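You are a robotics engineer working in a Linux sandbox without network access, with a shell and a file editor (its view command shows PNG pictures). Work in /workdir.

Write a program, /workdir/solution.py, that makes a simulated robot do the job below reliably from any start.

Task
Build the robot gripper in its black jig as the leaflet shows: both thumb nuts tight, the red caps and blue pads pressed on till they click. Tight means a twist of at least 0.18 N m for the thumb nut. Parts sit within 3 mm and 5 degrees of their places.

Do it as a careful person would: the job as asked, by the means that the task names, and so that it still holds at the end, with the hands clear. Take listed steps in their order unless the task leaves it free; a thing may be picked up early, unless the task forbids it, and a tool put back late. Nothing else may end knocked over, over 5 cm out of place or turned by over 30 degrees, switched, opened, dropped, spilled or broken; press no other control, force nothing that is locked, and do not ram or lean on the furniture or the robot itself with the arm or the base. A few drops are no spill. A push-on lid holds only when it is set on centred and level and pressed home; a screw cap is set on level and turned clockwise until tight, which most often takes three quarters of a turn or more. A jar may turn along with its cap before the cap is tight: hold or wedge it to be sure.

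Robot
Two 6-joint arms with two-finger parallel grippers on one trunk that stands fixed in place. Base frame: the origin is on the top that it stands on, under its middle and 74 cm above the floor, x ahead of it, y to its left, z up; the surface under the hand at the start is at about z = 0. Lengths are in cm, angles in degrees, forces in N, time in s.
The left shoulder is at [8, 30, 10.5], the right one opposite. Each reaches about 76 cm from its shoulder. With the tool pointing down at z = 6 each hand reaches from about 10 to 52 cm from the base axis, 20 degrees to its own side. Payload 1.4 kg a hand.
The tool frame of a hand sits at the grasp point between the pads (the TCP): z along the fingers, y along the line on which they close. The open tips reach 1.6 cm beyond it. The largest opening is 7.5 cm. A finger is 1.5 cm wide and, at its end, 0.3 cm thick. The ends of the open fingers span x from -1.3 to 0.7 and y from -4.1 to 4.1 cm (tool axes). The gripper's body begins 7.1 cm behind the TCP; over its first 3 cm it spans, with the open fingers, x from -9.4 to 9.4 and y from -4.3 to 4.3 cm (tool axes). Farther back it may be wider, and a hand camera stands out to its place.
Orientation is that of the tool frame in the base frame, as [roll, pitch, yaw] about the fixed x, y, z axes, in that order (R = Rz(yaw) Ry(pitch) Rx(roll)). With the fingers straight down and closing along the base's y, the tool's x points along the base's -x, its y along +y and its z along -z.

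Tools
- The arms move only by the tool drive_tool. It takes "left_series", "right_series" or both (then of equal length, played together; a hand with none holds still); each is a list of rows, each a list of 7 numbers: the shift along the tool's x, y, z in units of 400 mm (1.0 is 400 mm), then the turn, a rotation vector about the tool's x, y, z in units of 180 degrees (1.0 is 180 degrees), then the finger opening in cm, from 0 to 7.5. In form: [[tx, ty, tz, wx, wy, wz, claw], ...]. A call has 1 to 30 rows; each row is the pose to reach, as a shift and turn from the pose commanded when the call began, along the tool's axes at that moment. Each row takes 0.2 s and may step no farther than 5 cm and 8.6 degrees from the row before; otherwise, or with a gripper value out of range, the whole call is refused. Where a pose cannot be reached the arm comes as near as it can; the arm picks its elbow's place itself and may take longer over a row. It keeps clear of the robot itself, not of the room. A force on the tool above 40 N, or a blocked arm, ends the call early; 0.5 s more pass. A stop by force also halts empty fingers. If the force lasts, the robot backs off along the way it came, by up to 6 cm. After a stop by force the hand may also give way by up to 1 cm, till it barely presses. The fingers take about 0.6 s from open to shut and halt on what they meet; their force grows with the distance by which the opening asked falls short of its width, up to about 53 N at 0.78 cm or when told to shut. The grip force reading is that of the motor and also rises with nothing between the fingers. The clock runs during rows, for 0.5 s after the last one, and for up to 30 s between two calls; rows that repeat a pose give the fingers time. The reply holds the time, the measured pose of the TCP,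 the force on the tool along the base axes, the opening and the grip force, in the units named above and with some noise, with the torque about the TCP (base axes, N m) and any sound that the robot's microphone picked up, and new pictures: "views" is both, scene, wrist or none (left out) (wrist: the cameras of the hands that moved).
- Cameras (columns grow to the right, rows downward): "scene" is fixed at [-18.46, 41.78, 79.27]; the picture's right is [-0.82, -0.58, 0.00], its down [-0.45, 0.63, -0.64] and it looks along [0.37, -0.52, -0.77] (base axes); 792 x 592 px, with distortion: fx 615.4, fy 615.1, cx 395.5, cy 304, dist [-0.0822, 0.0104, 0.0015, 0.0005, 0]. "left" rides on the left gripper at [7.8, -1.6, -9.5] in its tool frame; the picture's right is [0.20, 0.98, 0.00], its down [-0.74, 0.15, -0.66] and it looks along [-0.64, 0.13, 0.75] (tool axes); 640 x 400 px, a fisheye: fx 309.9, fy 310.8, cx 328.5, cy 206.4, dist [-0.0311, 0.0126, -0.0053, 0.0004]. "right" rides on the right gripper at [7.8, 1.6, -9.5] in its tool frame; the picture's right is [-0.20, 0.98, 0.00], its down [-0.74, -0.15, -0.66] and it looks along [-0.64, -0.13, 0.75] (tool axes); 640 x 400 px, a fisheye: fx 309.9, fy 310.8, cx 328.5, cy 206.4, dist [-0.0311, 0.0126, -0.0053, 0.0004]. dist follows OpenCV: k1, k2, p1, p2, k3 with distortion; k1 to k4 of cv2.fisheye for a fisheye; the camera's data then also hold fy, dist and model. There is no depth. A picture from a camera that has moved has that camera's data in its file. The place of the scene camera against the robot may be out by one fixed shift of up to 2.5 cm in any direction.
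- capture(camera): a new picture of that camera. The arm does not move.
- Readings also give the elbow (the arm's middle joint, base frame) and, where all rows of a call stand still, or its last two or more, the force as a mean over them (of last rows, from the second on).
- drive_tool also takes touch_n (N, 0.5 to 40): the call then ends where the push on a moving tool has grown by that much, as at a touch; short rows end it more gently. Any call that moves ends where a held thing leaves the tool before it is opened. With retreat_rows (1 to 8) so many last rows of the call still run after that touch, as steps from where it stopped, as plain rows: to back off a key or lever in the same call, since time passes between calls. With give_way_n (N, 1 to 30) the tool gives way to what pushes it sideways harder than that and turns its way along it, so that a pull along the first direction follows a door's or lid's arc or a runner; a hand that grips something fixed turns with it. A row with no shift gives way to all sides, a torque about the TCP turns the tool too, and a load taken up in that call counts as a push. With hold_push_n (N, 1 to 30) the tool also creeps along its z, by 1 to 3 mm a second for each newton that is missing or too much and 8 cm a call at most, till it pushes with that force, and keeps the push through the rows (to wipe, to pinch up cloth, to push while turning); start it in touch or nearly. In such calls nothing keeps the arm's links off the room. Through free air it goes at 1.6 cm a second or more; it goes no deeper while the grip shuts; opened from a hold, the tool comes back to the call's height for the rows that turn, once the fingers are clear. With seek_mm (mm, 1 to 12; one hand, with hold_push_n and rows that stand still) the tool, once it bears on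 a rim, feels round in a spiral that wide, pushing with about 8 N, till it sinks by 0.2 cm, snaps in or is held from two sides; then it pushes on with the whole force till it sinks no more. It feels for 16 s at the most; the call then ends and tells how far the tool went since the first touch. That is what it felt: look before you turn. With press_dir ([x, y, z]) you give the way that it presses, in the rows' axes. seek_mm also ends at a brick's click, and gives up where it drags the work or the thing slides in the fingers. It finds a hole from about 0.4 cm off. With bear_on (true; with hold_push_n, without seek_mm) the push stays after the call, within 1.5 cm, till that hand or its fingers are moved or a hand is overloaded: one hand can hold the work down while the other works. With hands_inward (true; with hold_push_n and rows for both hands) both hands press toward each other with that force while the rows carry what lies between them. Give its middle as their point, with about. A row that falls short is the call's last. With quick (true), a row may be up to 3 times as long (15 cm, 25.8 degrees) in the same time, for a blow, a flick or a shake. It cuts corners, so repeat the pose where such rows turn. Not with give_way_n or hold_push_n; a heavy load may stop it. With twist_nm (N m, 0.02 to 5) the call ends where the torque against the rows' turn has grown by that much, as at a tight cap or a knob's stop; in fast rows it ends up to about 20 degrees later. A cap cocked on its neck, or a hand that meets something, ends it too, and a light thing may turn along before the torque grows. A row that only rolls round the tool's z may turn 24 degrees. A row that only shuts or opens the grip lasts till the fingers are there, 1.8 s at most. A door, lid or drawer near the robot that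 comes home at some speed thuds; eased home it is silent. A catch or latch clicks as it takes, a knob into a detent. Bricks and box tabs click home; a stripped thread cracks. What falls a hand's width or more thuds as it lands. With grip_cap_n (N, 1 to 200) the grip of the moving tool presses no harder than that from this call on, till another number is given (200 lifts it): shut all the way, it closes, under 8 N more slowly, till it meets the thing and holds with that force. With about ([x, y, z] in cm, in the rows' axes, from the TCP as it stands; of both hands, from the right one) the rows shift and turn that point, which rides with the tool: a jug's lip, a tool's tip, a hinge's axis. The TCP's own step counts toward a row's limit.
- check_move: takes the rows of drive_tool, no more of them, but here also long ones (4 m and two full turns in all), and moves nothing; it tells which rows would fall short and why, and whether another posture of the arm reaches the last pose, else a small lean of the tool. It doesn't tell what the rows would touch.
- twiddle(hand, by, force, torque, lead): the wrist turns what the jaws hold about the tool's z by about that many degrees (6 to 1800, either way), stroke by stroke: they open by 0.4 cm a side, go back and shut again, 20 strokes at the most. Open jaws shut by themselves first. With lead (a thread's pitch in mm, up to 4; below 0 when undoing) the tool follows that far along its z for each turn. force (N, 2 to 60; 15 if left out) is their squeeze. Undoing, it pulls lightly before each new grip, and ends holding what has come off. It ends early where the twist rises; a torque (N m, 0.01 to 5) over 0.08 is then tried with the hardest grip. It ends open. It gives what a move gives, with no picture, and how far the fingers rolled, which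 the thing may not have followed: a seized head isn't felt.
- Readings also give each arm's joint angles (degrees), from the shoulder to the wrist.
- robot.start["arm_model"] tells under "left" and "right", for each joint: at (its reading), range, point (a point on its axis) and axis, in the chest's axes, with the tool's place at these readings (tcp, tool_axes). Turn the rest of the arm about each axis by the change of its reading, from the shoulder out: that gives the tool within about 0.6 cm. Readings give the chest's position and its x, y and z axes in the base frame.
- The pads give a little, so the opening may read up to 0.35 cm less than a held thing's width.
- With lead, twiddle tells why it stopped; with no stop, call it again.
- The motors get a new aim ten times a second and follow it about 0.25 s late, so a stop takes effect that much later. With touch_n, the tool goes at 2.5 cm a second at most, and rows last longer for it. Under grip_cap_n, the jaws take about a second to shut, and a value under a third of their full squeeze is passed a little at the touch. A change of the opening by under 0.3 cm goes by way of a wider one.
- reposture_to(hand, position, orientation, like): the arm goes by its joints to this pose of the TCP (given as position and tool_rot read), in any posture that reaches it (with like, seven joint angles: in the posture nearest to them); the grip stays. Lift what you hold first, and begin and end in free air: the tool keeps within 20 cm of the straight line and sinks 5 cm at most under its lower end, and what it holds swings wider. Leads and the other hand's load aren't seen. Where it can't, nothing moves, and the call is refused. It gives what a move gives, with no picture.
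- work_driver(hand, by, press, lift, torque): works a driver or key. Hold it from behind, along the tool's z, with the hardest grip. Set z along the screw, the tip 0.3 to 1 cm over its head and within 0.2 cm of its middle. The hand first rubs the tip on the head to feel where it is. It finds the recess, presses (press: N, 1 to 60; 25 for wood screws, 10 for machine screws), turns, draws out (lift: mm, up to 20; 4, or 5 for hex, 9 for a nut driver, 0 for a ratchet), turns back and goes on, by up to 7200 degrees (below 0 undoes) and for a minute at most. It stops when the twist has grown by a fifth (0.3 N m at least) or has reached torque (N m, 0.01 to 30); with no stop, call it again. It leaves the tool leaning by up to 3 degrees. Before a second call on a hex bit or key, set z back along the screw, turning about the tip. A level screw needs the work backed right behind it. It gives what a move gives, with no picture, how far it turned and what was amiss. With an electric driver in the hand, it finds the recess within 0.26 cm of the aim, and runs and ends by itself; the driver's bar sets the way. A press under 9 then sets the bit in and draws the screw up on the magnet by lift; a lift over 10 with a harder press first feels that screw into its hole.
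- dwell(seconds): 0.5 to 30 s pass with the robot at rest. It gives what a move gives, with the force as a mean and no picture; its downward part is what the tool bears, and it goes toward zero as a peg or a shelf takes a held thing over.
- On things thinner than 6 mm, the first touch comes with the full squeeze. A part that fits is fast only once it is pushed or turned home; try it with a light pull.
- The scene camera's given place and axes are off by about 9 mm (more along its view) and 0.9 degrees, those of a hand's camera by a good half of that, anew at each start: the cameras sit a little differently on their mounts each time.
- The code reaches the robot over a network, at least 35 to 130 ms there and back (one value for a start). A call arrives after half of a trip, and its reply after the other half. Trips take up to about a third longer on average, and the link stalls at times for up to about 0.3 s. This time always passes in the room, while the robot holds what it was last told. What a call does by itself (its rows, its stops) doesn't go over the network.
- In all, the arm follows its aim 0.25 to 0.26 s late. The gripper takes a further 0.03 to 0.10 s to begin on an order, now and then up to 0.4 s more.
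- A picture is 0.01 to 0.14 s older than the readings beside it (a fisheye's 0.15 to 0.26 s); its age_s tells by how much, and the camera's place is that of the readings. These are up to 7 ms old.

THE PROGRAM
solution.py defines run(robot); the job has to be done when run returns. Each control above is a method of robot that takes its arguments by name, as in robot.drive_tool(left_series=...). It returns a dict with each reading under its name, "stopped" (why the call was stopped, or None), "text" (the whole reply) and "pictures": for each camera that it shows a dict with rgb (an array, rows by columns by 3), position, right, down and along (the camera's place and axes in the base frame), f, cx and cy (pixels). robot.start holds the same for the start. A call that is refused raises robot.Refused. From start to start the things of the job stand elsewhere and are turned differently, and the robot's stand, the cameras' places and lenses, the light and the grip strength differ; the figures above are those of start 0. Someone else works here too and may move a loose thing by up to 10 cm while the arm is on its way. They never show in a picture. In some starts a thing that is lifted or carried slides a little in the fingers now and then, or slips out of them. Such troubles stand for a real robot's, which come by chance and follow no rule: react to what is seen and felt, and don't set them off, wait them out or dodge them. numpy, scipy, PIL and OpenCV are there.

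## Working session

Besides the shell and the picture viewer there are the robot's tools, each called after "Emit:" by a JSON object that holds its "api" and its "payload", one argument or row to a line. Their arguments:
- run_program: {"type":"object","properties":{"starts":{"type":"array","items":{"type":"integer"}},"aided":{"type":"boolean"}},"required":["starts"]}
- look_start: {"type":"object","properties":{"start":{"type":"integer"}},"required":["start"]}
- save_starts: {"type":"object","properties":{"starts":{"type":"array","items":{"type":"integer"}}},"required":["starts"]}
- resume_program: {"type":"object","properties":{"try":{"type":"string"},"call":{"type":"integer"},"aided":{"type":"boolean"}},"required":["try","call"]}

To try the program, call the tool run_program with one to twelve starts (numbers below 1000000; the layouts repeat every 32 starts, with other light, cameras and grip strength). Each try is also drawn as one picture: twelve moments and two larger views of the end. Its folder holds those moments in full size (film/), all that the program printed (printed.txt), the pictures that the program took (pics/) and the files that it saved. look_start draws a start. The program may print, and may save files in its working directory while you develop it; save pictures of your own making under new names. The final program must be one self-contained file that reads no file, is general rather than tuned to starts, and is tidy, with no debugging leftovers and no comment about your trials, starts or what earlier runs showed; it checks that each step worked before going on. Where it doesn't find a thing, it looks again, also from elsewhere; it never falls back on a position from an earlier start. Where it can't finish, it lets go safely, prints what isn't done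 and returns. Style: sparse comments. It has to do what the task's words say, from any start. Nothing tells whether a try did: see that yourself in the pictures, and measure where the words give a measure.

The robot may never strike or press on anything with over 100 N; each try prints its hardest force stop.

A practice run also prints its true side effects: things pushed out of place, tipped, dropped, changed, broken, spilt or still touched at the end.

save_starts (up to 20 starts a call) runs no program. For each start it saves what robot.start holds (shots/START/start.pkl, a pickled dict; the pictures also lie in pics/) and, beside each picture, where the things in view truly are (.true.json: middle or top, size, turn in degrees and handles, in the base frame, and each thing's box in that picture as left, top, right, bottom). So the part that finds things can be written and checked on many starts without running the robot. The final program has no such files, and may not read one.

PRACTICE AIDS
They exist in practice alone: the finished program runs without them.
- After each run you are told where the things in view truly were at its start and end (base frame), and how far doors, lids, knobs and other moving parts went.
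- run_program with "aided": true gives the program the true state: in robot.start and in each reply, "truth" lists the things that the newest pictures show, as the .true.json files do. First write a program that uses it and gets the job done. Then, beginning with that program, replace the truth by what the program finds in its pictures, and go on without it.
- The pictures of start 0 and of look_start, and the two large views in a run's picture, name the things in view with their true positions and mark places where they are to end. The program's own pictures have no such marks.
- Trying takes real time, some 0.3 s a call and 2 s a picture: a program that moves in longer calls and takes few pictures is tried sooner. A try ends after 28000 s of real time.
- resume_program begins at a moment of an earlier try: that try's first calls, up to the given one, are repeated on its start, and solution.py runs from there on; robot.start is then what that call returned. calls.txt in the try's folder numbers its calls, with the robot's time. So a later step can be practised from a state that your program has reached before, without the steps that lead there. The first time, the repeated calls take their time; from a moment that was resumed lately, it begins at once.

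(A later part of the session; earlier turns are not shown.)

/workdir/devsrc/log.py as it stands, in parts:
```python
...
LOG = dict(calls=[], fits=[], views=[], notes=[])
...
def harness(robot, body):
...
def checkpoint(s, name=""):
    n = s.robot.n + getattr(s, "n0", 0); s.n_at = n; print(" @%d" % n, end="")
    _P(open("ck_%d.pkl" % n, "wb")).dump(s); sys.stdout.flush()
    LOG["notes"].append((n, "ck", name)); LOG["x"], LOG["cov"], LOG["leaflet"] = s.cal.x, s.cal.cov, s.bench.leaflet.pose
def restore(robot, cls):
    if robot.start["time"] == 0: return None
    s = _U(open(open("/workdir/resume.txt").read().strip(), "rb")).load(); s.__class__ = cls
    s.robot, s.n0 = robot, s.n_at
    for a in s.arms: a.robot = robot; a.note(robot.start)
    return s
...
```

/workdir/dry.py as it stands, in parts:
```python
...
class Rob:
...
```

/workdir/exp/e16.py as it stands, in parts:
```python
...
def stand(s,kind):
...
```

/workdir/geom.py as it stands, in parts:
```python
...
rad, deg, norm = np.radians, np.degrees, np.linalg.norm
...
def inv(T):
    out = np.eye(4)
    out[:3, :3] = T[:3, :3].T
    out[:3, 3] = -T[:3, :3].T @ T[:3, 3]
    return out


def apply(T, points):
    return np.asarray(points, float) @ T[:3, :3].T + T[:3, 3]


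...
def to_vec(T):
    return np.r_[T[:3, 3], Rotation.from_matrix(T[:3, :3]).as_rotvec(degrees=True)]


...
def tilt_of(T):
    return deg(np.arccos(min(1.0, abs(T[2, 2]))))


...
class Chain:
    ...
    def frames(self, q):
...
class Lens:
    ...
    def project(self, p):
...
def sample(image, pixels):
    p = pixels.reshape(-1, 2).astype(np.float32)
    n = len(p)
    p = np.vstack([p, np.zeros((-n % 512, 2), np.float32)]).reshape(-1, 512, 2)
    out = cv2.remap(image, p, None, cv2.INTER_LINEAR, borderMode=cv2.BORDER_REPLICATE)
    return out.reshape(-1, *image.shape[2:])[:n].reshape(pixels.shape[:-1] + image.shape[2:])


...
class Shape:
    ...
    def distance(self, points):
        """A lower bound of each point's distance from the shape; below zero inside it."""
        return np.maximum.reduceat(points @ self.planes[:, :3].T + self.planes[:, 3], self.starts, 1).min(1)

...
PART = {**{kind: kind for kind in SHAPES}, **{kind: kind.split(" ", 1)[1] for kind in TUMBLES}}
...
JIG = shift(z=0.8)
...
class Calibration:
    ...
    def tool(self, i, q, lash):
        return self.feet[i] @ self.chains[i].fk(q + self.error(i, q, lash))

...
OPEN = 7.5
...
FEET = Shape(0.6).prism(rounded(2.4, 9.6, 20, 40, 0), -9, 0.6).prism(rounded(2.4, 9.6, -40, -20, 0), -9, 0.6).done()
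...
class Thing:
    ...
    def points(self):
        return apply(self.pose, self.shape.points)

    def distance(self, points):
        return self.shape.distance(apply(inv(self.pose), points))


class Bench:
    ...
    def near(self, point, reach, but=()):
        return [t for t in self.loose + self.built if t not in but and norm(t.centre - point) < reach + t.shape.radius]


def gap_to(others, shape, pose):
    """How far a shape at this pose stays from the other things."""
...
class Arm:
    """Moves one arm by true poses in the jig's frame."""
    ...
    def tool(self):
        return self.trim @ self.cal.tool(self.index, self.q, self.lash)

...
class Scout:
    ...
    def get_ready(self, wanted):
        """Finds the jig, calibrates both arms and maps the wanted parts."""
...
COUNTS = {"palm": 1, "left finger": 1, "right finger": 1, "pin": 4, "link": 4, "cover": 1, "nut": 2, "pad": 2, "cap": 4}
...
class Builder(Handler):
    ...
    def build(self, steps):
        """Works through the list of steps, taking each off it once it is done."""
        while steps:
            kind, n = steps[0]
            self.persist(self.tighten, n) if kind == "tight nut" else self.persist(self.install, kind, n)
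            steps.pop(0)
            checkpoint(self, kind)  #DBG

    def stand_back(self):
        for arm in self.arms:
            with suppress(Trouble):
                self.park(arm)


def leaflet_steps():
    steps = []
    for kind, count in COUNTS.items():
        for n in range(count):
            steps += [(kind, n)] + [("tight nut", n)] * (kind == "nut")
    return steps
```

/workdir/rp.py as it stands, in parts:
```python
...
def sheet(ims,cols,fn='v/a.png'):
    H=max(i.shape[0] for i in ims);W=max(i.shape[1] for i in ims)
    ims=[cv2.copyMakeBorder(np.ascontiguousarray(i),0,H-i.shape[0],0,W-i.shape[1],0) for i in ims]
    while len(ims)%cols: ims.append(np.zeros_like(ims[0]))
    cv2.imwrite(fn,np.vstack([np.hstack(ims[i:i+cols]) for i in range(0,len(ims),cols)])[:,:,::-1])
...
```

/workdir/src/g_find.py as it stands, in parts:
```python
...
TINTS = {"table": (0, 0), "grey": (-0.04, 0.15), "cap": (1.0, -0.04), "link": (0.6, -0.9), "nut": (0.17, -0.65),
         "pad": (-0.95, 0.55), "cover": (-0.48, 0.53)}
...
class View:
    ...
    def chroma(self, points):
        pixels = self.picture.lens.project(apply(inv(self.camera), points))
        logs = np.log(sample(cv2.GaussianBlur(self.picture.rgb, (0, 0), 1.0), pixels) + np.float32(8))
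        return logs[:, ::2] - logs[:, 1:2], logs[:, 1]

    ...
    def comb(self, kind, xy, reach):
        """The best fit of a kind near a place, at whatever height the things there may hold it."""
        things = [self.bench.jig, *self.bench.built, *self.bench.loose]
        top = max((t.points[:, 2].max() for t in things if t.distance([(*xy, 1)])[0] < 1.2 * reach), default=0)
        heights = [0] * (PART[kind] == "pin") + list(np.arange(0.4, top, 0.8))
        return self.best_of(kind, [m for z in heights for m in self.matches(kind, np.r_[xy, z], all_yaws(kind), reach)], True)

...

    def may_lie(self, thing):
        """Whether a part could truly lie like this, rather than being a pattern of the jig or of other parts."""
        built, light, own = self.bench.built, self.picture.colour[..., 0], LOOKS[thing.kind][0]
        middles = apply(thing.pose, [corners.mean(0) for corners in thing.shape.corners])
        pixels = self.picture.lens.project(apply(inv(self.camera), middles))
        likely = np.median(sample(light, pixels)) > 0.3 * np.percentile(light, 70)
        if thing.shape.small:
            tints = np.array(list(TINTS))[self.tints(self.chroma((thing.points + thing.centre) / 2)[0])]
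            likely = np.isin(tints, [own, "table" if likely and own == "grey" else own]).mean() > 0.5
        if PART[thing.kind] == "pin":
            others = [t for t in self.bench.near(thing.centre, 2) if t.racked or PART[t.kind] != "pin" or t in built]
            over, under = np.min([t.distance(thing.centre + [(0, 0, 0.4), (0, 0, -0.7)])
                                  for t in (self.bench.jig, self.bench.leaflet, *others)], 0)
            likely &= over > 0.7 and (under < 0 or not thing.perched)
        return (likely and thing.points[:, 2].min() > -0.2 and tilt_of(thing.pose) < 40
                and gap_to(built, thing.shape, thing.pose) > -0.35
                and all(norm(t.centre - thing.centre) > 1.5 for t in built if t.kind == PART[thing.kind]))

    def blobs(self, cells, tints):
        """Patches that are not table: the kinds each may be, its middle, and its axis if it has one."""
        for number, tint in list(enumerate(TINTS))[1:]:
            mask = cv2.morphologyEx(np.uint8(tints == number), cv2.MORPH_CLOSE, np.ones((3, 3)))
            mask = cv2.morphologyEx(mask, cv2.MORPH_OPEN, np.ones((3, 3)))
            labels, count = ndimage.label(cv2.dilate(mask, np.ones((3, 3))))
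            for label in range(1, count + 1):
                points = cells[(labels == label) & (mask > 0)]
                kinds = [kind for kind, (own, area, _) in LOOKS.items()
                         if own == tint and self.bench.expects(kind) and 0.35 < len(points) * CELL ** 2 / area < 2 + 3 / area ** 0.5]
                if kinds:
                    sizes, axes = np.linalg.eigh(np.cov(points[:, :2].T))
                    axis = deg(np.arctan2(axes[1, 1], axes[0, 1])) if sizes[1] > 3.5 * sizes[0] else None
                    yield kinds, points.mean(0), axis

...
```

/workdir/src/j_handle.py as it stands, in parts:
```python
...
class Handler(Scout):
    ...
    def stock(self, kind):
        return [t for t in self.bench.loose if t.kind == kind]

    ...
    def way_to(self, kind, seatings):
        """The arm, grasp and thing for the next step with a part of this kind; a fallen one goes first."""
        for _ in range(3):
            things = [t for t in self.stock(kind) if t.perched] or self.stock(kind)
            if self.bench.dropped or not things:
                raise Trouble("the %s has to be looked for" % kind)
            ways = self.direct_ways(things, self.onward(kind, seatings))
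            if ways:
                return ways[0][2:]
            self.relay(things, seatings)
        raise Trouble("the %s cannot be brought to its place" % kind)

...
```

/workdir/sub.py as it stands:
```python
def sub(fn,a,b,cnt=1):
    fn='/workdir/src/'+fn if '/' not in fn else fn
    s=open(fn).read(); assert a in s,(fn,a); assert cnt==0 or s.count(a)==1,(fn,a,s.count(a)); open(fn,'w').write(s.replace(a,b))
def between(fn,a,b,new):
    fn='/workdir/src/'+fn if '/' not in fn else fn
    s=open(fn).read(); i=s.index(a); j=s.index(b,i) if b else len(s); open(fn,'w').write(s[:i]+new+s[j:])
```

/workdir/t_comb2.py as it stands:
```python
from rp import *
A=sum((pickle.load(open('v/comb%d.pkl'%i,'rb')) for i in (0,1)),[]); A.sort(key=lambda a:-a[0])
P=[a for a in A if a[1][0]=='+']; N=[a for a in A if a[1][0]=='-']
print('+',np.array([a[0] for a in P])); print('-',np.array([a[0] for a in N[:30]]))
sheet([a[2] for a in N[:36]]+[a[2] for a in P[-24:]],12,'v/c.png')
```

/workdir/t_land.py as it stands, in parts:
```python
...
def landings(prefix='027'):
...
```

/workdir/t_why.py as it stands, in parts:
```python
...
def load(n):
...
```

View /workdir/v/a.png

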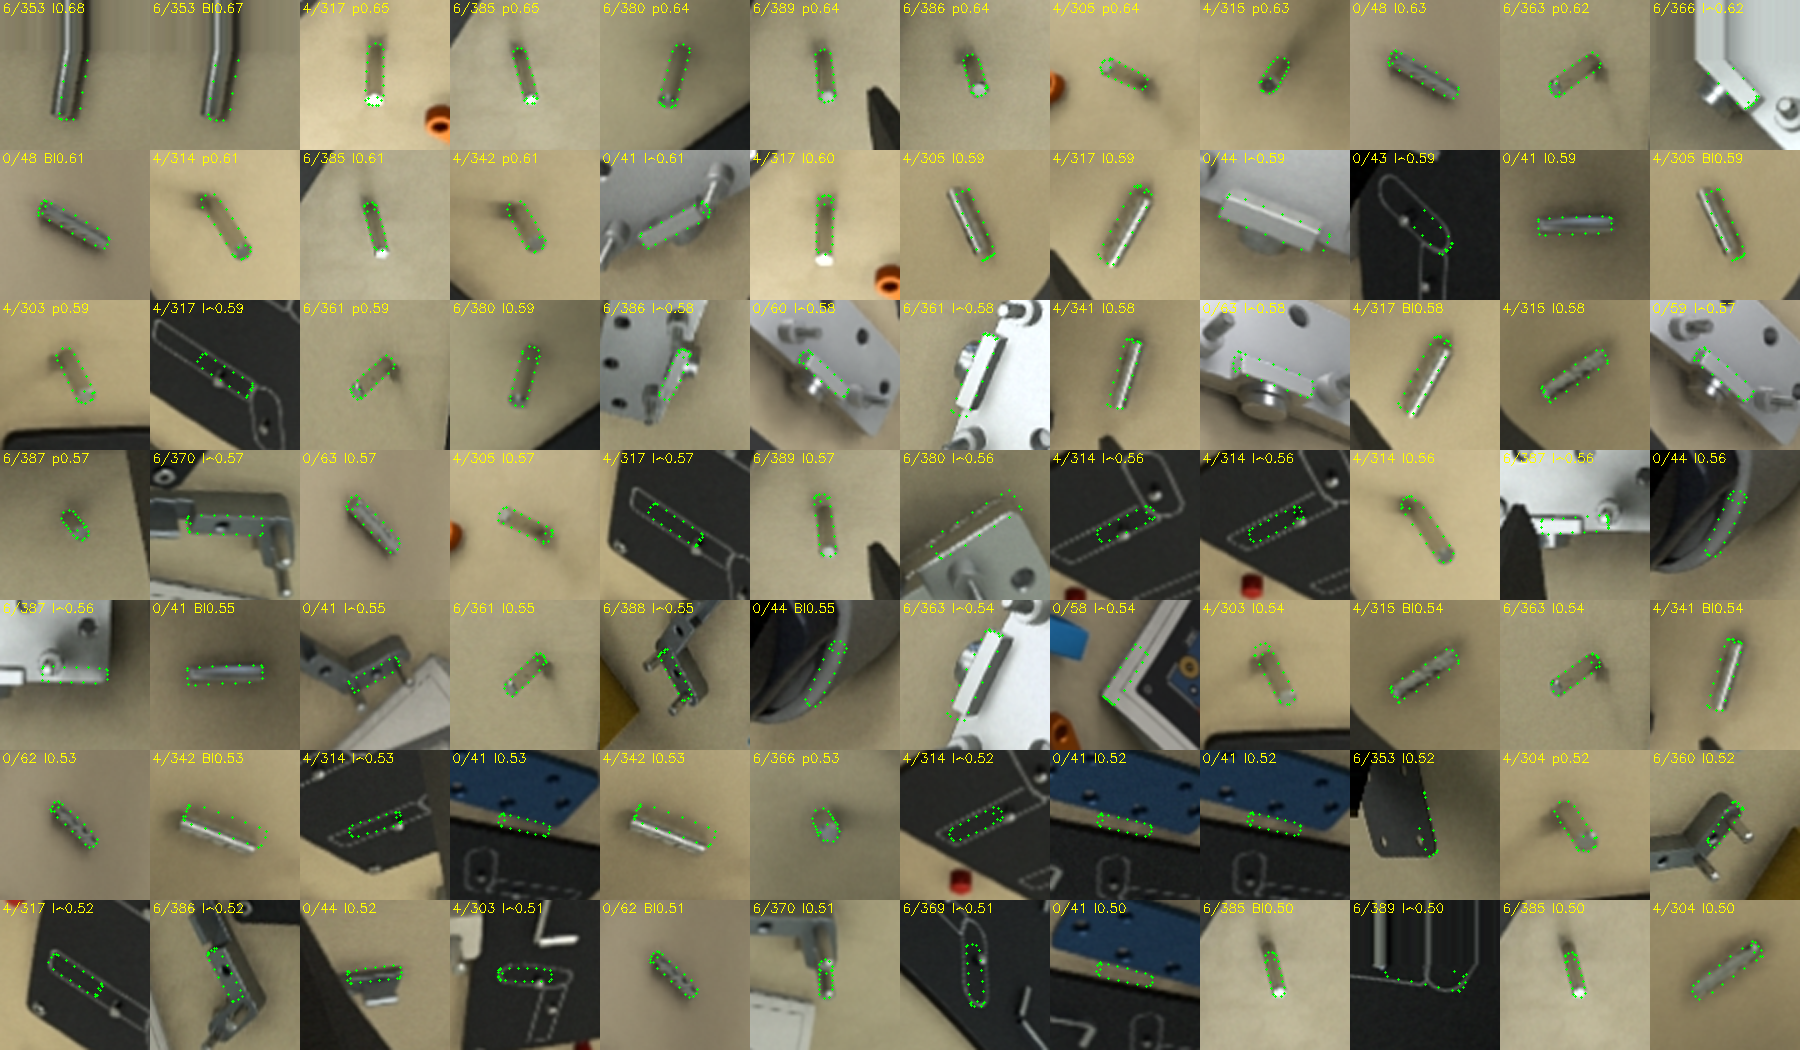

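```bash
cd /workdir && python - <<'EOF'
from t_land import *
ims=[]
for st,kind,spot,lean,onjig,out in landings():
    t=next((t for v,t in out if t),None)
    if onjig: print(st,kind,t and (t['tilt'],t['foot_top_z'],t['at'].round(1)))
    for v,t in out:
        if kind=='pin' and t and t['foot_top_z'][0]>.4:
            c=v.picture.lens.project(apply(inv(v.camera),t['at'])[None])[0]; ims.append(cv2.resize(cv2.getRectSubPix(np.ascontiguousarray(v.picture.rgb),(100,100),tuple(map(float,c))),(250,250),interpolation=cv2.INTER_CUBIC))
print(len(ims)); ims and sheet(ims,6)
EOF
```

```text
1 link (0, [0.0, 1.0], array([12.1, -3.5,  0. ]))
8 link (22, [0.7, 3.9], array([-2.1, -4. ,  2.4]))
8 nut (180, [0.8, 2.3], array([1.7, 0.2, 2.3]))
0
```

```bash
cd /workdir && python - <<'EOF'
from sub import *
G='g_find.py'
between(G,'    def may_lie(self, thing):','    def blobs(self',
'''    def may_lie(self, thing):
        """Whether a part could truly lie like this, rather than being a pattern of the jig or of other parts."""
        bench, part, light = self.bench, PART[thing.kind], self.picture.colour[..., 0]
        middles = apply(thing.pose, [corners.mean(0) for corners in thing.shape.corners])
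        inner = (thing.points + thing.centre) / 2 if thing.shape.small else middles
        pixels = self.picture.lens.project(apply(inv(self.camera), inner))
        tints = np.array(list(TINTS))[self.tints(self.chroma(inner)[0])]
        likely = np.median(sample(light, pixels)) > 0.3 * np.percentile(light, 70)
        if part == "pin":
            others = [t for t in bench.near(thing.centre, 2) if t.racked or PART[t.kind] != part or t in bench.built]
            apart = min(t.distance(thing.centre + [(0, 0, 0.4)])[0] for t in (bench.jig, bench.leaflet, *others))
            borne = not thing.perched or bench.jig.distance(thing.centre - [(0, 0, 0.7)])[0] < 0
            likely = likely and apart > 0.7 and borne and np.isin(tints, ["grey", "table"]).mean() > 0.5
        elif thing.shape.small:
            likely = (tints == part).mean() > 0.5
        return (likely and thing.points[:, 2].min() > -0.2 and tilt_of(thing.pose) < 40
                and gap_to(bench.built, thing.shape, thing.pose) > -0.35
                and all(norm(t.centre - thing.centre) > 1.5 for t in bench.built if t.kind == part))

''')
sub(G,'''        heights = [0] * (PART[kind] == "pin") + list(np.arange(0.4, top, 0.8))
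''','''        heights = (0, JIG[2, 3])[:1 + (top > 0)] if PART[kind] == "pin" else np.arange(0.4, top, 0.8)
''')
sub('j_handle.py','''[t for t in self.stock(kind) if t.perched] or self.stock(kind)''','''[t for t in self.stock(kind) if t.perched or kind == "pin" and not t.racked] or self.stock(kind)''')
EOF
cat > exp/e17.py <<'EOF'
# whole job with slips set off by the harness
WANTED=["palm","left finger","right finger","rack","cover"]+["link"]*4+["nut","pad"]*2+["cap"]*4
_drive=Arm.drive
def drive(a,poses,opening=None,look=False,**how):
    plan=getattr(a.bench,'plan',None)
    if plan is not None and a.held and not how:
        if plan[0]>0: plan[0]-=1
        else:
            a.bench.plan=None; poses=list(poses); k=max(1,int(plan[1]*len(poses))); held=a.held
            _drive(a,poses[:k]); P=a.tool@held.pose; a.held=None
            _drive(a,(poses[k:k+2] or poses[-1:]*2),min(OPEN,a.width+1.5)); a.held=held
            print("\n  DROP",held.kind,to_vec(P),a.robot.n,end=""); LOG["notes"].append((a.robot.n,"drop",(held.kind,P[:3,3],0,0,P)))
            _drive(a,[a.reading]*2,0)
    return _drive(a,poses,opening,look,**how)
Arm.drive=drive
class Dropper(Builder):
    def insert(s,arm,grasp,seat):
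        k=arm.held.kind; n=len([t for t in s.bench.built if t.kind==k])
        if (k,n) in s.todo:
            s.todo.remove((k,n)); u=s.r2.random()
            s.bench.plan=[0,s.r2.uniform(.1,.9)] if u<.7 else [0,1] if u<.82 else [int(s.r2.integers(1,5)),1]
        try: return super().insert(arm,grasp,seat)
        finally: s.bench.plan=None
def body(robot):
    s=restore(robot,Dropper)
    if s is None:
        s=Dropper(robot);s.steps=leaflet_steps();s.get_ready(WANTED);r=s.r2=np.random.default_rng(int(abs(s.cal.stand[0,3])*1000))
        s.todo=[(k,int(r.integers(c))) for k,c in COUNTS.items() if r.random()<(.5 if c==1 or k=="link" else 1)]; checkpoint(s)
    try: s.build(s.steps)
    except Trouble as t: return "GAVE UP %s %s"%(s.steps[0],t)
    finally: s.stand_back()
    return "DONE"
def run(robot): harness(robot,body)
EOF
./mk.sh exp/e17.py; (python dry.py 0 10 > v/dr0.txt & python dry.py 6 13; wait; cat v/dr0.txt) 2>&1 | tail; (python t_comb.py 0 > v/c0.txt & python t_comb.py 1 > v/c1.txt; wait); python t_comb2.py
```

```text
6 left [] relays 2 spans [[15, 205], [110, 205]] calls 422 rows 1912 cpu 23 []
13 left [] relays 3 spans [[0, 205], [30, 205]] calls 446 rows 1882 cpu 21 []
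0 left [] relays 2 spans [[45, 205], [205, 205]] calls 436 rows 1813 cpu 22 []
10 left [] relays 5 spans [[205, 0], [205, 0]] calls 472 rows 1971 cpu 28 [' no clear way for the left arm', ' no clear way for the left arm', ' no clear way for the left arm']
+ [0.67 0.64 0.64 0.63 0.63 0.62 0.62 0.61 0.61 0.61 0.61 0.6  0.6  0.6  0.6  0.59 0.59 0.59 0.59 0.58 0.57 0.57 0.57 0.57 0.56 0.56 0.56 0.55 0.55 0.54 0.54 0.53 0.52 0.52 0.52 0.52 0.51 0.5  0.5
 0.49 0.49 0.49 0.48 0.47 0.47 0.46 0.46 0.45 0.45 0.45 0.44 0.44 0.43 0.43 0.42 0.42 0.41 0.4  0.4  0.39 0.36 0.36 0.36 0.36 0.36 0.36 0.35 0.35 0.35 0.35 0.34 0.34 0.34 0.34 0.33 0.33 0.32 0.32
 0.32 0.31 0.31 0.29 0.25]
- [0.54 0.5  0.47 0.46 0.45 0.43 0.42 0.42 0.42 0.41 0.41 0.41 0.4  0.4  0.4  0.4  0.4  0.39 0.39 0.39 0.38 0.37 0.37 0.37 0.37 0.37 0.36 0.36 0.36 0.36]
```

```bash
cd /workdir; grep -n "TROUBLE" v/dry10.txt | cut -c1-200; python - <<'EOF'
import os; os.environ['OPENBLAS_NUM_THREADS']='1'
from dry import *
_route=Arm.route; _room=Arm.room
def old(self,q,opening,held,around):
    balls = self.balls(q, opening, held)
    own, hand, moving = balls[:7], balls[13:], balls[2:]
    gaps = [(self.bench.distance(moving[:, :3]) - moving[:, 3]).min(),(FEET.distance(apply(inv(self.cal.stand), hand[:, :3]) - (0, 0, 4.2)) - hand[:, 3]).min()]
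    gaps += [(cdist(a[:, :3], b[:, :3]) - a[:, 3:] - b[:, 3]).min() for a, b in ((moving, around), (hand, own))]
    return min(gaps), (hand[:, 2] - hand[:, 3]).min()
def out(a,q): f=a.chain.frames(q); return apply(inv(f[0]),f[4][:3,3])[0]
def route(a,s,e,o):
    try: return _route(a,s,e,o)
    except Trouble:
        Arm.room=old
        try: w=_route(a,s,e,o); msg=('old ok',[q.round() for q in w],min(out(a,p+t*(q-p)) for p,q in zip(w,w[1:]) for t in np.linspace(0,1,20)))
        except Trouble: msg='old fails too'
        Arm.room=_room; print(s.round(),e.round(),a.other.q.round(),a.held and a.held.kind,msg,file=sys.stderr); raise
Arm.route=route
s=load(10); s.__class__=Dry; s.tried=Counter(); s.robot=Rob(s); s.relays=0; s.spans=[]
for a in s.arms: a.robot=s.robot; a.heard=''
with contextlib.redirect_stdout(io.StringIO()): s.build(leaflet_steps())
EOF
```

```text
17:cover left p22 r0 s18 w5.0 [-47.   4.] TROUBLE no clear way for the left arm
18:cover left p-8 r0 s18 w5.0 [-47.   4.] TROUBLE no clear way for the left arm
19:cover left p22 r0 s18 w5.0 [-47.   4.] TROUBLE no clear way for the left arm[-15.  -7. 122.  75.   1. -11.] [-125.    4.  107.   54.  -17.  -48.] [ -8. -21. 100.  81.  -1.  -0.] None ('old ok', [array([-15.,  -7., 122.,  75.,   1., -11.]), array([-15.,  -7., 119.,  75.,   1., -11.]), array([-77., -51.,  95.,  85.,  -2., -44.]), array([-134.,  -51.,   93.,   82.,   -6.,  -58.]), array([-130.,    4.,  107.,   54.,  -17.,  -48.]), array([-127.,    4.,  107.,   54.,  -17.,  -48.]), array([-125.,    4.,  107.,   54.,  -17.,  -48.])], np.float64(-0.23520126461207624))
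[-15.  -7. 122.  75.   1. -11.] [-129.   15.   95.   71.    6.  -46.] [ -8. -21. 100.  81.  -1.  -0.] None old fails too
[-15.  -7. 122.  75.   1. -11.] [-125.    4.  107.   54.  -17.  -48.] [ -8. -21. 100.  81.  -1.  -0.] None ('old ok', [array([-15.,  -7., 122.,  75.,   1., -11.]), array([-15.,  -7., 119.,  75.,   1., -11.]), array([-77., -51.,  95.,  85.,  -2., -44.]), array([-134.,  -51.,   93.,   82.,   -6.,  -58.]), array([-130.,    4.,  107.,   54.,  -17.,  -48.]), array([-127.,    4.,  107.,   54.,  -17.,  -48.]), array([-125.,    4.,  107.,   54.,  -17.,  -48.])], np.float64(-0.23520126461207624))
```

```bash
cd /workdir && ls && wc -l src/* final_a.py
```

```text
ba.py
cal1.py
calls.py
dev.py
devsrc
dry.py
exp
fake.py
final.py
final_a.py
geom.py
geom_old.py
jigba.py
jigba2.py
jigba3.py
jigfit.pkl
jigobs.pkl
jigposes.pkl
jigs.pkl
kinfit.py
kinfit2.py
look.py
m_grip.py
m_jig.py
m_parts.py
mk.sh
mkfinal.sh
mm.py
mont.py
pics
prep.py
resume.txt
rp.py
runs
sf.py
shots
solution.py
src
src_bak1
src_bak2
src_bak3
src_bak4
src_bak5
src_bak6
start0
sub.py
summ.py
t1.py
t_13.py
t_cls.py
t_comb.py
t_comb2.py
t_det.py
t_dev.py
t_dim.py
t_fake.py
t_far.py
t_fp.py
t_held.py
t_id.py
t_jig.py
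t_l10.py
t_land.py
t_land2.py
t_lean.py
t_none.py
t_oor.py
t_oor2.py
t_orc.py
t_orc2.py
t_orc3.py
t_per.py
t_per2.py
t_per3.py
t_pin.py
t_plan.py
t_push.py
t_rough.py
t_s28.py
t_seat.py
t_see.py
t_sight.py
t_sph.py
t_stop.py
t_tip.py
t_tr.py
t_under.py
t_why.py
v
views.pkl
     5 src/0_head.txt
   123 src/a_geom.py
    63 src/b_cam.py
   253 src/c_edges.py
   131 src/d_models.py
   119 src/e_calib.py
   342 src/f_arms.py
   314 src/g_find.py
   149 src/h_scout.py
   150 src/i_grasp.py
   327 src/j_handle.py
   269 src/k_build.py
    11 src/z_run.py
  2052 final_a.py
  4308 total
```

```bash
cd /workdir && cat src/f_arms.py
```

```text
# ---------------------------------------------------------------- the bench and the arms

TIP = 1.45     # how far the fingertips reach beyond the TCP
ALOFT = 6.6    # whatever travels stays this high over the table
OPEN = 7.5

# Balls round the arm: link, centre and radius. The first seven lie next to its foot.
LINK_BALLS = np.array([
    (0, 0, 0, -6, 4.2), (0, 1.5, 0, 0, 4.8), *((1, 0, 0, z, 3.8) for z in (6, 11, 16)), (1, 0, 0, 21, 4.8),
    (1, 0, 0, 26.4, 5.3), (2, 4, 0, 5, 5), *((2, x, 0, 6, 3.5) for x in (10, 15, 20)), (2, 24.5, 0, 6, 4.3),
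    (3, 4, 0, -6, 4), (4, 0, 0, 0, 4), (6, -4.4, 0, -12, 3.8), (6, 8.5, -1.6, -10.3, 2.3), (6, 3, 0, -12.5, 2.5),
    *((6, x, y, -7.6, 2.2) for x in (-9, -6, -3, -0.8) for y in (-2.4, 2.4))])
JAW_BALLS = np.array([*((x, 1.3, -5.8, 1.5) for x in (-9.3, -6.5, -3.5, -0.6)), (-4.3, 0.8, -4, 1.1),
                      (-2.2, 0.5, -2.2, 1.0), (-0.4, 0.7, -3, 1.2), (-0.4, 0.2, -0.6, 0.9), (0, 0.1, 0.8, 0.65)])
POLE_BALLS = np.array([(0, 0, 2, 5.3), (0, 0, 7, 4.3), *((-z / 3, 0, 7 + z, 3) for z in range(4, 60, 4))])
FEET = Shape(0.6).prism(rounded(2.4, 9.6, 20, 40, 0), -9, 0.6).prism(rounded(2.4, 9.6, -40, -20, 0), -9, 0.6).done()


class Trouble(Exception):
    """A step did not work out; it may be tried again."""


class Lost(Trouble):
    """A part was looked for everywhere, in vain."""


class Thing:
    perched = False     # whether it lies on other things rather than flat on the table
    racked = False      # whether it is a pin in the rack

    def __init__(self, kind, pose, quality=0.0, shape=None):
        self.kind, self.shape, self.pose, self.quality = kind, shape or SHAPES[kind], pose, quality

    @property
    def centre(self):
        return apply(self.pose, self.shape.centre)

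    @property
    def points(self):
        return apply(self.pose, self.shape.points)

    def distance(self, points):
        return self.shape.distance(apply(inv(self.pose), points))


class Bench:
    """What stands where, in the jig's frame with z = 0 on the table."""

    FREE = np.array([(-52, -32), (52, 37)])     # where parts are looked for
    BOUNDS = (Shape().prism(rounded(55, 99, -99, 99, 0), -9, 99, drawn=False)
              .prism(rounded(-199, 99, 39, 99, 0), -9, 99, drawn=False)
              .prism(rounded(-199, -50.3, 13.7, 99, 0), -9, 8.2, drawn=False)
              .prism(rounded(-199, -51.3, 16.5, 99, 0), -9, 12, drawn=False).done())

    def __init__(self):
        self.loose, self.built, self.last_seen = [], [], np.zeros(3)
        self.emptied, self.failed = [], []      # slots of the rack; poses of the hand that came to nothing
        self.dropped, self.upset = False, set()     # whether a part has just fallen; parts that may lie any way up
        self.jig = Thing("jig", JIG)
        self.leaflet = Thing("leaflet", flat(-1, 17.5), shape=leaflet_shape(29.0))    # kept wide until it has been seen

    def fill_rack(self, rack):
        """Takes a pin to stand in each slot that is not known to be empty."""
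        slots = [rack.pose @ shift((k - 1.5) * PITCH, 0, 0.4) for k in range(4)]
        pins = [Thing("pin", s, 1.0) for s in slots if all(norm(s[:3, 3] - e) > 0.8 for e in self.emptied)]
        for pin in pins:
            pin.racked = True
        self.loose[:] = [t for t in self.loose if not t.racked] + pins

    def expects(self, kind):
        return PART[kind] in self.upset or kind not in TUMBLES and kind != "pin"

    def kinds_of(self, part):
        return [kind for kind in PART if PART[kind] == part and self.expects(kind)]

    def distance(self, points):
        return np.minimum(self.BOUNDS.distance(points), self.leaflet.distance(points))

    def screens(self, point):
        """What may hide a part that lies by the jig."""
        return [t for t in (self.jig, *self.built) if t.distance([point])[0] < 4]

    def near(self, point, reach, but=()):
        return [t for t in self.loose + self.built if t not in but and norm(t.centre - point) < reach + t.shape.radius]


def gap_to(others, shape, pose):
    """How far a shape at this pose stays from the other things."""
    gaps = [9.0]
    for thing in others:
        between = inv(thing.pose) @ pose
        gaps += [thing.shape.distance(apply(between, shape.p)).min(),
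                 shape.distance(apply(inv(between), thing.shape.p)).min()]
    return min(gaps)


class Arm:
    """Moves one arm by true poses in the jig's frame."""

    def __init__(self, robot, index, cal, bench):
        self.robot, self.index, self.cal, self.bench = robot, index, cal, bench
        self.name, self.chain = ("left", "right")[index], cal.chains[index]
        self.lens = Lens(robot.start["pictures"][self.name])
        self.other = self.held = None   # `held` is a Thing posed in the tool's frame
        self.opening, self.trim, self.lash, self.heard = OPEN, np.eye(4), np.zeros(6), ""
        self.bare = np.zeros(2)         # the table's colour in this hand's camera
        self.q = self.rest = self.chain.ik(read_pose(robot.start, self.name))
        self.note(robot.start)

    def note(self, reply):
        self.reply, self.reading = reply, read_pose(reply, self.name)
        self.width = reply[self.name + "_grip_width"]
        q = self.chain.ik(self.reading)
        self.lash, self.q = np.clip(self.lash + (q - self.q) / 0.15, -1, 1), q

    @property
    def tool(self):
        return self.trim @ self.cal.tool(self.index, self.q, self.lash)

    @property
    def mount(self):
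        return self.cal.mounts[self.index]

    @property
    def foot(self):
        return apply(self.cal.feet[self.index], self.chain.base)

    @property
    def resting(self):
        return abs(self.q - self.rest).max() < 8

    def solve(self, tool, slack=2.5):
        q = self.cal.joints_for(self.index, inv(self.trim) @ tool, self.lash)
        return q if self.chain.slack(q) >= slack else None

    # -- keeping clear

    def balls(self, q, opening, held=None):
        frames = self.cal.feet[self.index] @ self.chain.frames(q + self.cal.own(self.index)[:6])
        f = frames[LINK_BALLS[:, 0].astype(int)]
        centres = LINK_BALLS[:, 1:4] * (1, 1 - 2 * self.index, 1)
        links = np.c_[np.einsum("nij,nj->ni", f[:, :3, :3], centres) + f[:, :3, 3], LINK_BALLS[:, 4]]
        jaw = JAW_BALLS + (0, opening / 2, 0, 0)
        hand = [jaw, jaw * (1, -1, 1, 1)]
        if held:
            points = apply(held.pose, held.shape.points[::max(1, len(held.shape.points) // 24)])
            points[:, 2] += 0.25 * abs(points[:, 0])    # it may swing in the jaws
            hand.append(np.c_[points, np.full(len(points), 0.1)])
        hand = np.vstack(hand)
        return np.vstack([links, np.c_[apply(frames[-1], hand[:, :3]), hand[:, 3]]])

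    def surroundings(self, other_q=None):
        pole = np.c_[apply(self.cal.stand, POLE_BALLS[:, :3]), POLE_BALLS[:, 3]]
        other = self.other.balls(self.other.q if other_q is None else other_q, self.other.width)
        other[4:7, 3] += 1, 2.5, 3    # the controller gives the elbow a wide berth
        return np.vstack([pole, other])

    def room(self, q, opening, held, around):
        """The arm's least distance from the room and the robot, and the height of its hand."""
        balls = self.balls(q, opening, held)
        own, hand, moving = balls[:7], balls[13:], balls[2:]
        gaps = [(self.bench.distance(moving[:, :3]) - moving[:, 3]).min(),
                (FEET.distance(apply(inv(self.cal.stand), hand[:, :3]) - (0, 0, 4.2)) - hand[:, 3]).min()]
        gaps += [(cdist(a[:, :3], b[:, :3]) - a[:, 3:] - b[:, 3]).min() for a, b in ((moving, around), (hand, own))]
        gaps.append((hand[0, :2] - own[0, :2]) @ (own[1, :2] - own[0, :2]) / 1.5 - 4)    # the wrist stays ahead of the foot
        return min(gaps), (hand[:, 2] - hand[:, 3]).min()

    def sees(self, q, points):
        """How clearly, from 0 to 1, the hand's camera would show points of the table from these joints."""
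        tool = self.cal.tool(self.index, q, self.lash)
        camera = tool @ self.mount
        eye, seen = camera[:3, 3], apply(inv(camera), points)
        ranges = norm(seen, axis=1)
        i = np.flatnonzero(self.lens.shows(self.lens.project(seen), 8) & (ranges < 44) & (eye[2] > 0.4 * ranges))
        blockers = [(jaw_shape(round(self.width, 1)), tool, 0.3), (FEET, self.cal.stand, 0.3)]
        blockers += [(t.shape, t.pose, 0.5) for t in (self.bench.leaflet, self.bench.jig, *self.bench.built)]
        blockers += [(self.held.shape, tool @ self.held.pose, 0.3)] if self.held else []
        for shape, pose, margin in blockers:
            i = i[~shape.hides(apply(inv(pose), eye), apply(inv(pose), points[i]), margin)]
        balls = np.vstack([self.surroundings(), self.balls(q, OPEN)[:7]])
        rays, centres = (points[i] - eye) / ranges[i, None], balls[:, :3] - eye
        ahead = rays @ centres.T
        along = np.clip(ahead, 0, ranges[i, None])
        i = i[((centres ** 2).sum(1) - 2 * along * ahead + along ** 2 > balls[:, 3] ** 2).all(1)]
        return np.isin(np.arange(len(points)), i) * np.clip(45 * eye[2] / ranges ** 2 - 0.2, 0.1, 0.93)

    def aloft(self, tool, opening, held, around, margin=0.8):
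        """Joints that put the hand at travelling height over this pose, leaning it if need be."""
        out = tool[:3, 3] - self.foot
        across = np.array([out[1], -out[0], 0]) / np.hypot(*out[:2])
        for lean in (0, 6, 12, 18, 25, 33):
            T = shift(*tool[:3, 3]) @ from_vec(np.r_[0, 0, 0, lean * across]) @ shift(*-tool[:3, 3]) @ tool
            q = self.solve(T)
            if q is not None:
                q = self.solve(shift(z=max(0, ALOFT + 0.6 - self.room(q, opening, held, around)[1])) @ T)
            if q is not None and self.room(q, opening, held, around)[0] >= margin:
                return q
        return None

    def ease(self, q, opening, around):
        """Small steps of the joints that take the arm away from whatever it is close to."""
        def comfort(q):
            room, height = self.room(q, opening, self.held, around)
            return min(room, 2.5) + min(height, ALOFT) - 9 * (self.chain.slack(q) < 2)
        way = [q]
        while len(way) < 9 and comfort(way[-1]) < 2.2 + ALOFT:
            q = max(way[-1] + 2.5 * np.vstack([np.eye(6), -np.eye(6)]), key=comfort)
            if comfort(q) < comfort(way[-1]) + 0.05:
                break
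            way.append(q)
        return way

    def route(self, start, end, opening):
        """Joint waypoints from start to end that keep the arm clear and aloft."""
        around, rng = self.surroundings(), np.random.default_rng(0)
        (*leave, start), (*arrive, end) = (self.ease(q, opening, around) for q in (start, end))
        ends = np.array([self.room(q, opening, self.held, around) for q in (start, end)])
        least = np.minimum(ends.min(0) - 0.2, (2.0, ALOFT))

        def clear(a, b):
            steps = rng.permutation(np.linspace(0, 1, int(abs(b - a) @ (1, 1, 1, 0.6, 0.5, 0.3) / 4) + 3)[1:])
            return all((self.room(a + t * (b - a), opening, self.held, around) >= least).all() for t in steps)

        if clear(start, end):
            return [*leave, start, end, *arrive[::-1]]
        for attempt in range(240):
            t = np.sort(rng.uniform(0, 1, (2, 6)), 0)[:1 + attempt % 2]
            scatter = rng.normal(size=6) * (3, 6, 6, 6, 2, 4) * (1 + attempt / 30)
            scatter[1] -= min(4 + attempt / 3, 30)
            vias = np.clip(start + t * (end - start) + scatter, self.chain.low + (3, 3, 30, 3, 3, 3), self.chain.high - 3)
            way = [start, *vias, end]
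            if all(clear(a, b) for a, b in zip(way, way[1:])):
                return [*leave, *way, *arrive[::-1]]
        raise Trouble("no clear way for the %s arm" % self.name)

    # -- moving

    def drive(self, poses, opening=None, look=False, **how):
        """Plays poses, given as the readings would have them; returns why it stopped early, if it did."""
        self.opening = self.opening if opening is None else float(np.clip(opening, 0, OPEN))
        poses, origin = list(poses) + [poses[-1]] * 2 * look, self.reading
        while poses:
            part, poses = poses[:30], poses[30:]
            rows = [[*map(float, to_vec(inv(origin) @ T) / (40, 40, 40, 180, 180, 180)), self.opening] for T in part]
            views = "wrist" if look and not poses else "none"
            try:
                reply = self.robot.drive_tool(**{self.name + "_series": rows}, views=views, **how)
            except self.robot.Refused as refusal:
                raise Trouble(str(refusal))
            self.note(reply)
            self.other.note(reply)
            self.heard += "".join(line for line in reply["text"].splitlines() if line.startswith("heard"))
            origin, stop = part[-1], reply["stopped"] or "out of reach" * ("out of reach" in reply["text"])
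            if stop: print("\n   [stop %s]" % stop[:110], end="")  #DBG
            if self.held and self.width < self.held.width - 0.45:
                row = np.argmin([norm(to_vec(inv(T) @ self.reading)) for T in part])
                earlier = self.cal.tool(self.index, self.chain.ik(part[max(row - 4, 0)]), self.lash)
                kind, self.held = PART[self.held.kind], None
                self.bench.last_seen, self.bench.dropped = earlier[:3, 3] * (1, 1, 0), True
                self.bench.upset.add(kind)
                print("\n   [LOST", self.bench.last_seen, self.tool[2, 3], self.width, self.heard, end="]")  #DBG
                raise Trouble("the %s slipped out of the hand" % kind)
            if stop:
                return stop
        return None

    def play(self, way, speed=4.0, **how):
        """Goes through joint waypoints at `speed` cm a row, easing in and out."""
        dense = [self.q]
        for q in way:
            dense += list(np.linspace(dense[-1], q, int(abs(q - dense[-1]).max() / 3) + 2)[1:])
        poses = [self.chain.fk(q) for q in dense]
        steps = np.array([to_vec(inv(a) @ b) for a, b in zip(poses, poses[1:])])
        clock = np.r_[0, np.cumsum(np.maximum(norm(steps[:, :3], axis=1) / speed, norm(steps[:, 3:], axis=1) / 7.2) + 1e-9)]
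        rows = int(np.ceil(clock[-1])) + (clock[-1] > 1.5)
        pace = np.ones(rows)
        pace[[0, -1]] = 0.5 if rows > 2 else 1
        ticks = np.cumsum(pace) / pace.sum() * clock[-1]
        path = np.array([np.interp(ticks, clock, column) for column in np.transpose(dense)]).T
        stop = self.drive([self.chain.fk(q) for q in path], **how)
        for q in [] if stop else dense:
            self.lash = np.where(abs(path[-1] - q) > 0.8, np.sign(path[-1] - q), self.lash)
        return stop

    def line(self, start, end):
        step = to_vec(inv(start) @ end)
        way = [self.solve(start @ from_vec(t * step), 0.5) for t in np.linspace(0, 1, int(norm(step[:3])) + 2)[1:]]
        if any(q is None for q in way):
            raise Trouble("out of the %s arm's reach" % self.name)
        return way

    def move(self, tool, speed=1.5, **how):
        return self.play(self.line(self.tool, tool), speed, **how)

    def settle(self, tool, within=0.05, tries=6):
        """Nudges the soft arm until it stands at this pose; height matters least."""
        for _ in range(tries):
            now = self.tool
            off, askew = now[:3, 3] - tool[:3, 3], norm(to_vec(inv(tool) @ now)[3:])
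            if norm(off[:2]) < within and abs(off[2]) < 0.15 and askew < 10 * within:
                return True
            self.move(tool)
        return False

    def creep(self, tool, heights=(1.0, 0.7, 0.45, 0.25, 0.1)):
        """Comes down to just over this pose in steps, so that the joints' friction keeps to one side."""
        for attempt in range(3):
            for height in heights:
                off = self.tool[:2, 3] - tool[:2, 3]
                self.move(shift(*off * (norm(off) < 0.04), height) @ tool)
            print(" creep", self.tool[:3, 3] - tool[:3, 3], end="")  #DBG
            if norm(self.tool[:2, 3] - tool[:2, 3]) < 0.07 + 0.02 * attempt:
                return

    def press(self, force, rows=5, wiggle=0.0, aside=(0, 0)):
        """Sinks straight down until it bears on something with this force, circling if asked to."""
        t = np.linspace(0, 1, rows)
        circling = wiggle * np.interp(t, (0, 0.1, 0.8, 0.95), (0, 0.6, 1, 0)) * heading(3 * 360 * t)
        return self.drive([shift(*xy + aside) @ self.reading for xy in circling.T], hold_push_n=force,
                          press_dir=[*map(float, -self.tool[2, :3])])

    def rise(self, height, **how):
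        return self.drive([shift(z=height * t) @ self.reading for t in np.linspace(0, 1, int(abs(height)) + 2)[1:]], **how)

    def grip(self, opening, **how):
        return self.drive([self.reading] * 2, opening, **how)

    def travel(self, tool, opening=None, look=False):
        """Rises, goes round whatever is in the way and comes down to this pose."""
        self.trim = np.eye(4)
        width = self.width if self.held or opening is None else max(self.width, opening)
        around, last = self.surroundings(), self.solve(tool, 0.5)
        margin = min(self.room(self.q, width, self.held, around)[0] - 0.5, 0)
        up, over = self.aloft(self.tool, width, self.held, around, margin), self.aloft(tool, width, self.held, around, 0)
        if last is None:
            raise Trouble("out of the %s arm's reach" % self.name)
        up, over = self.q if up is None else up, last if over is None else over
        stop = self.play([*self.route(up, over, width), last], opening=opening, look=look)
        if stop:
            raise Trouble(stop)
```

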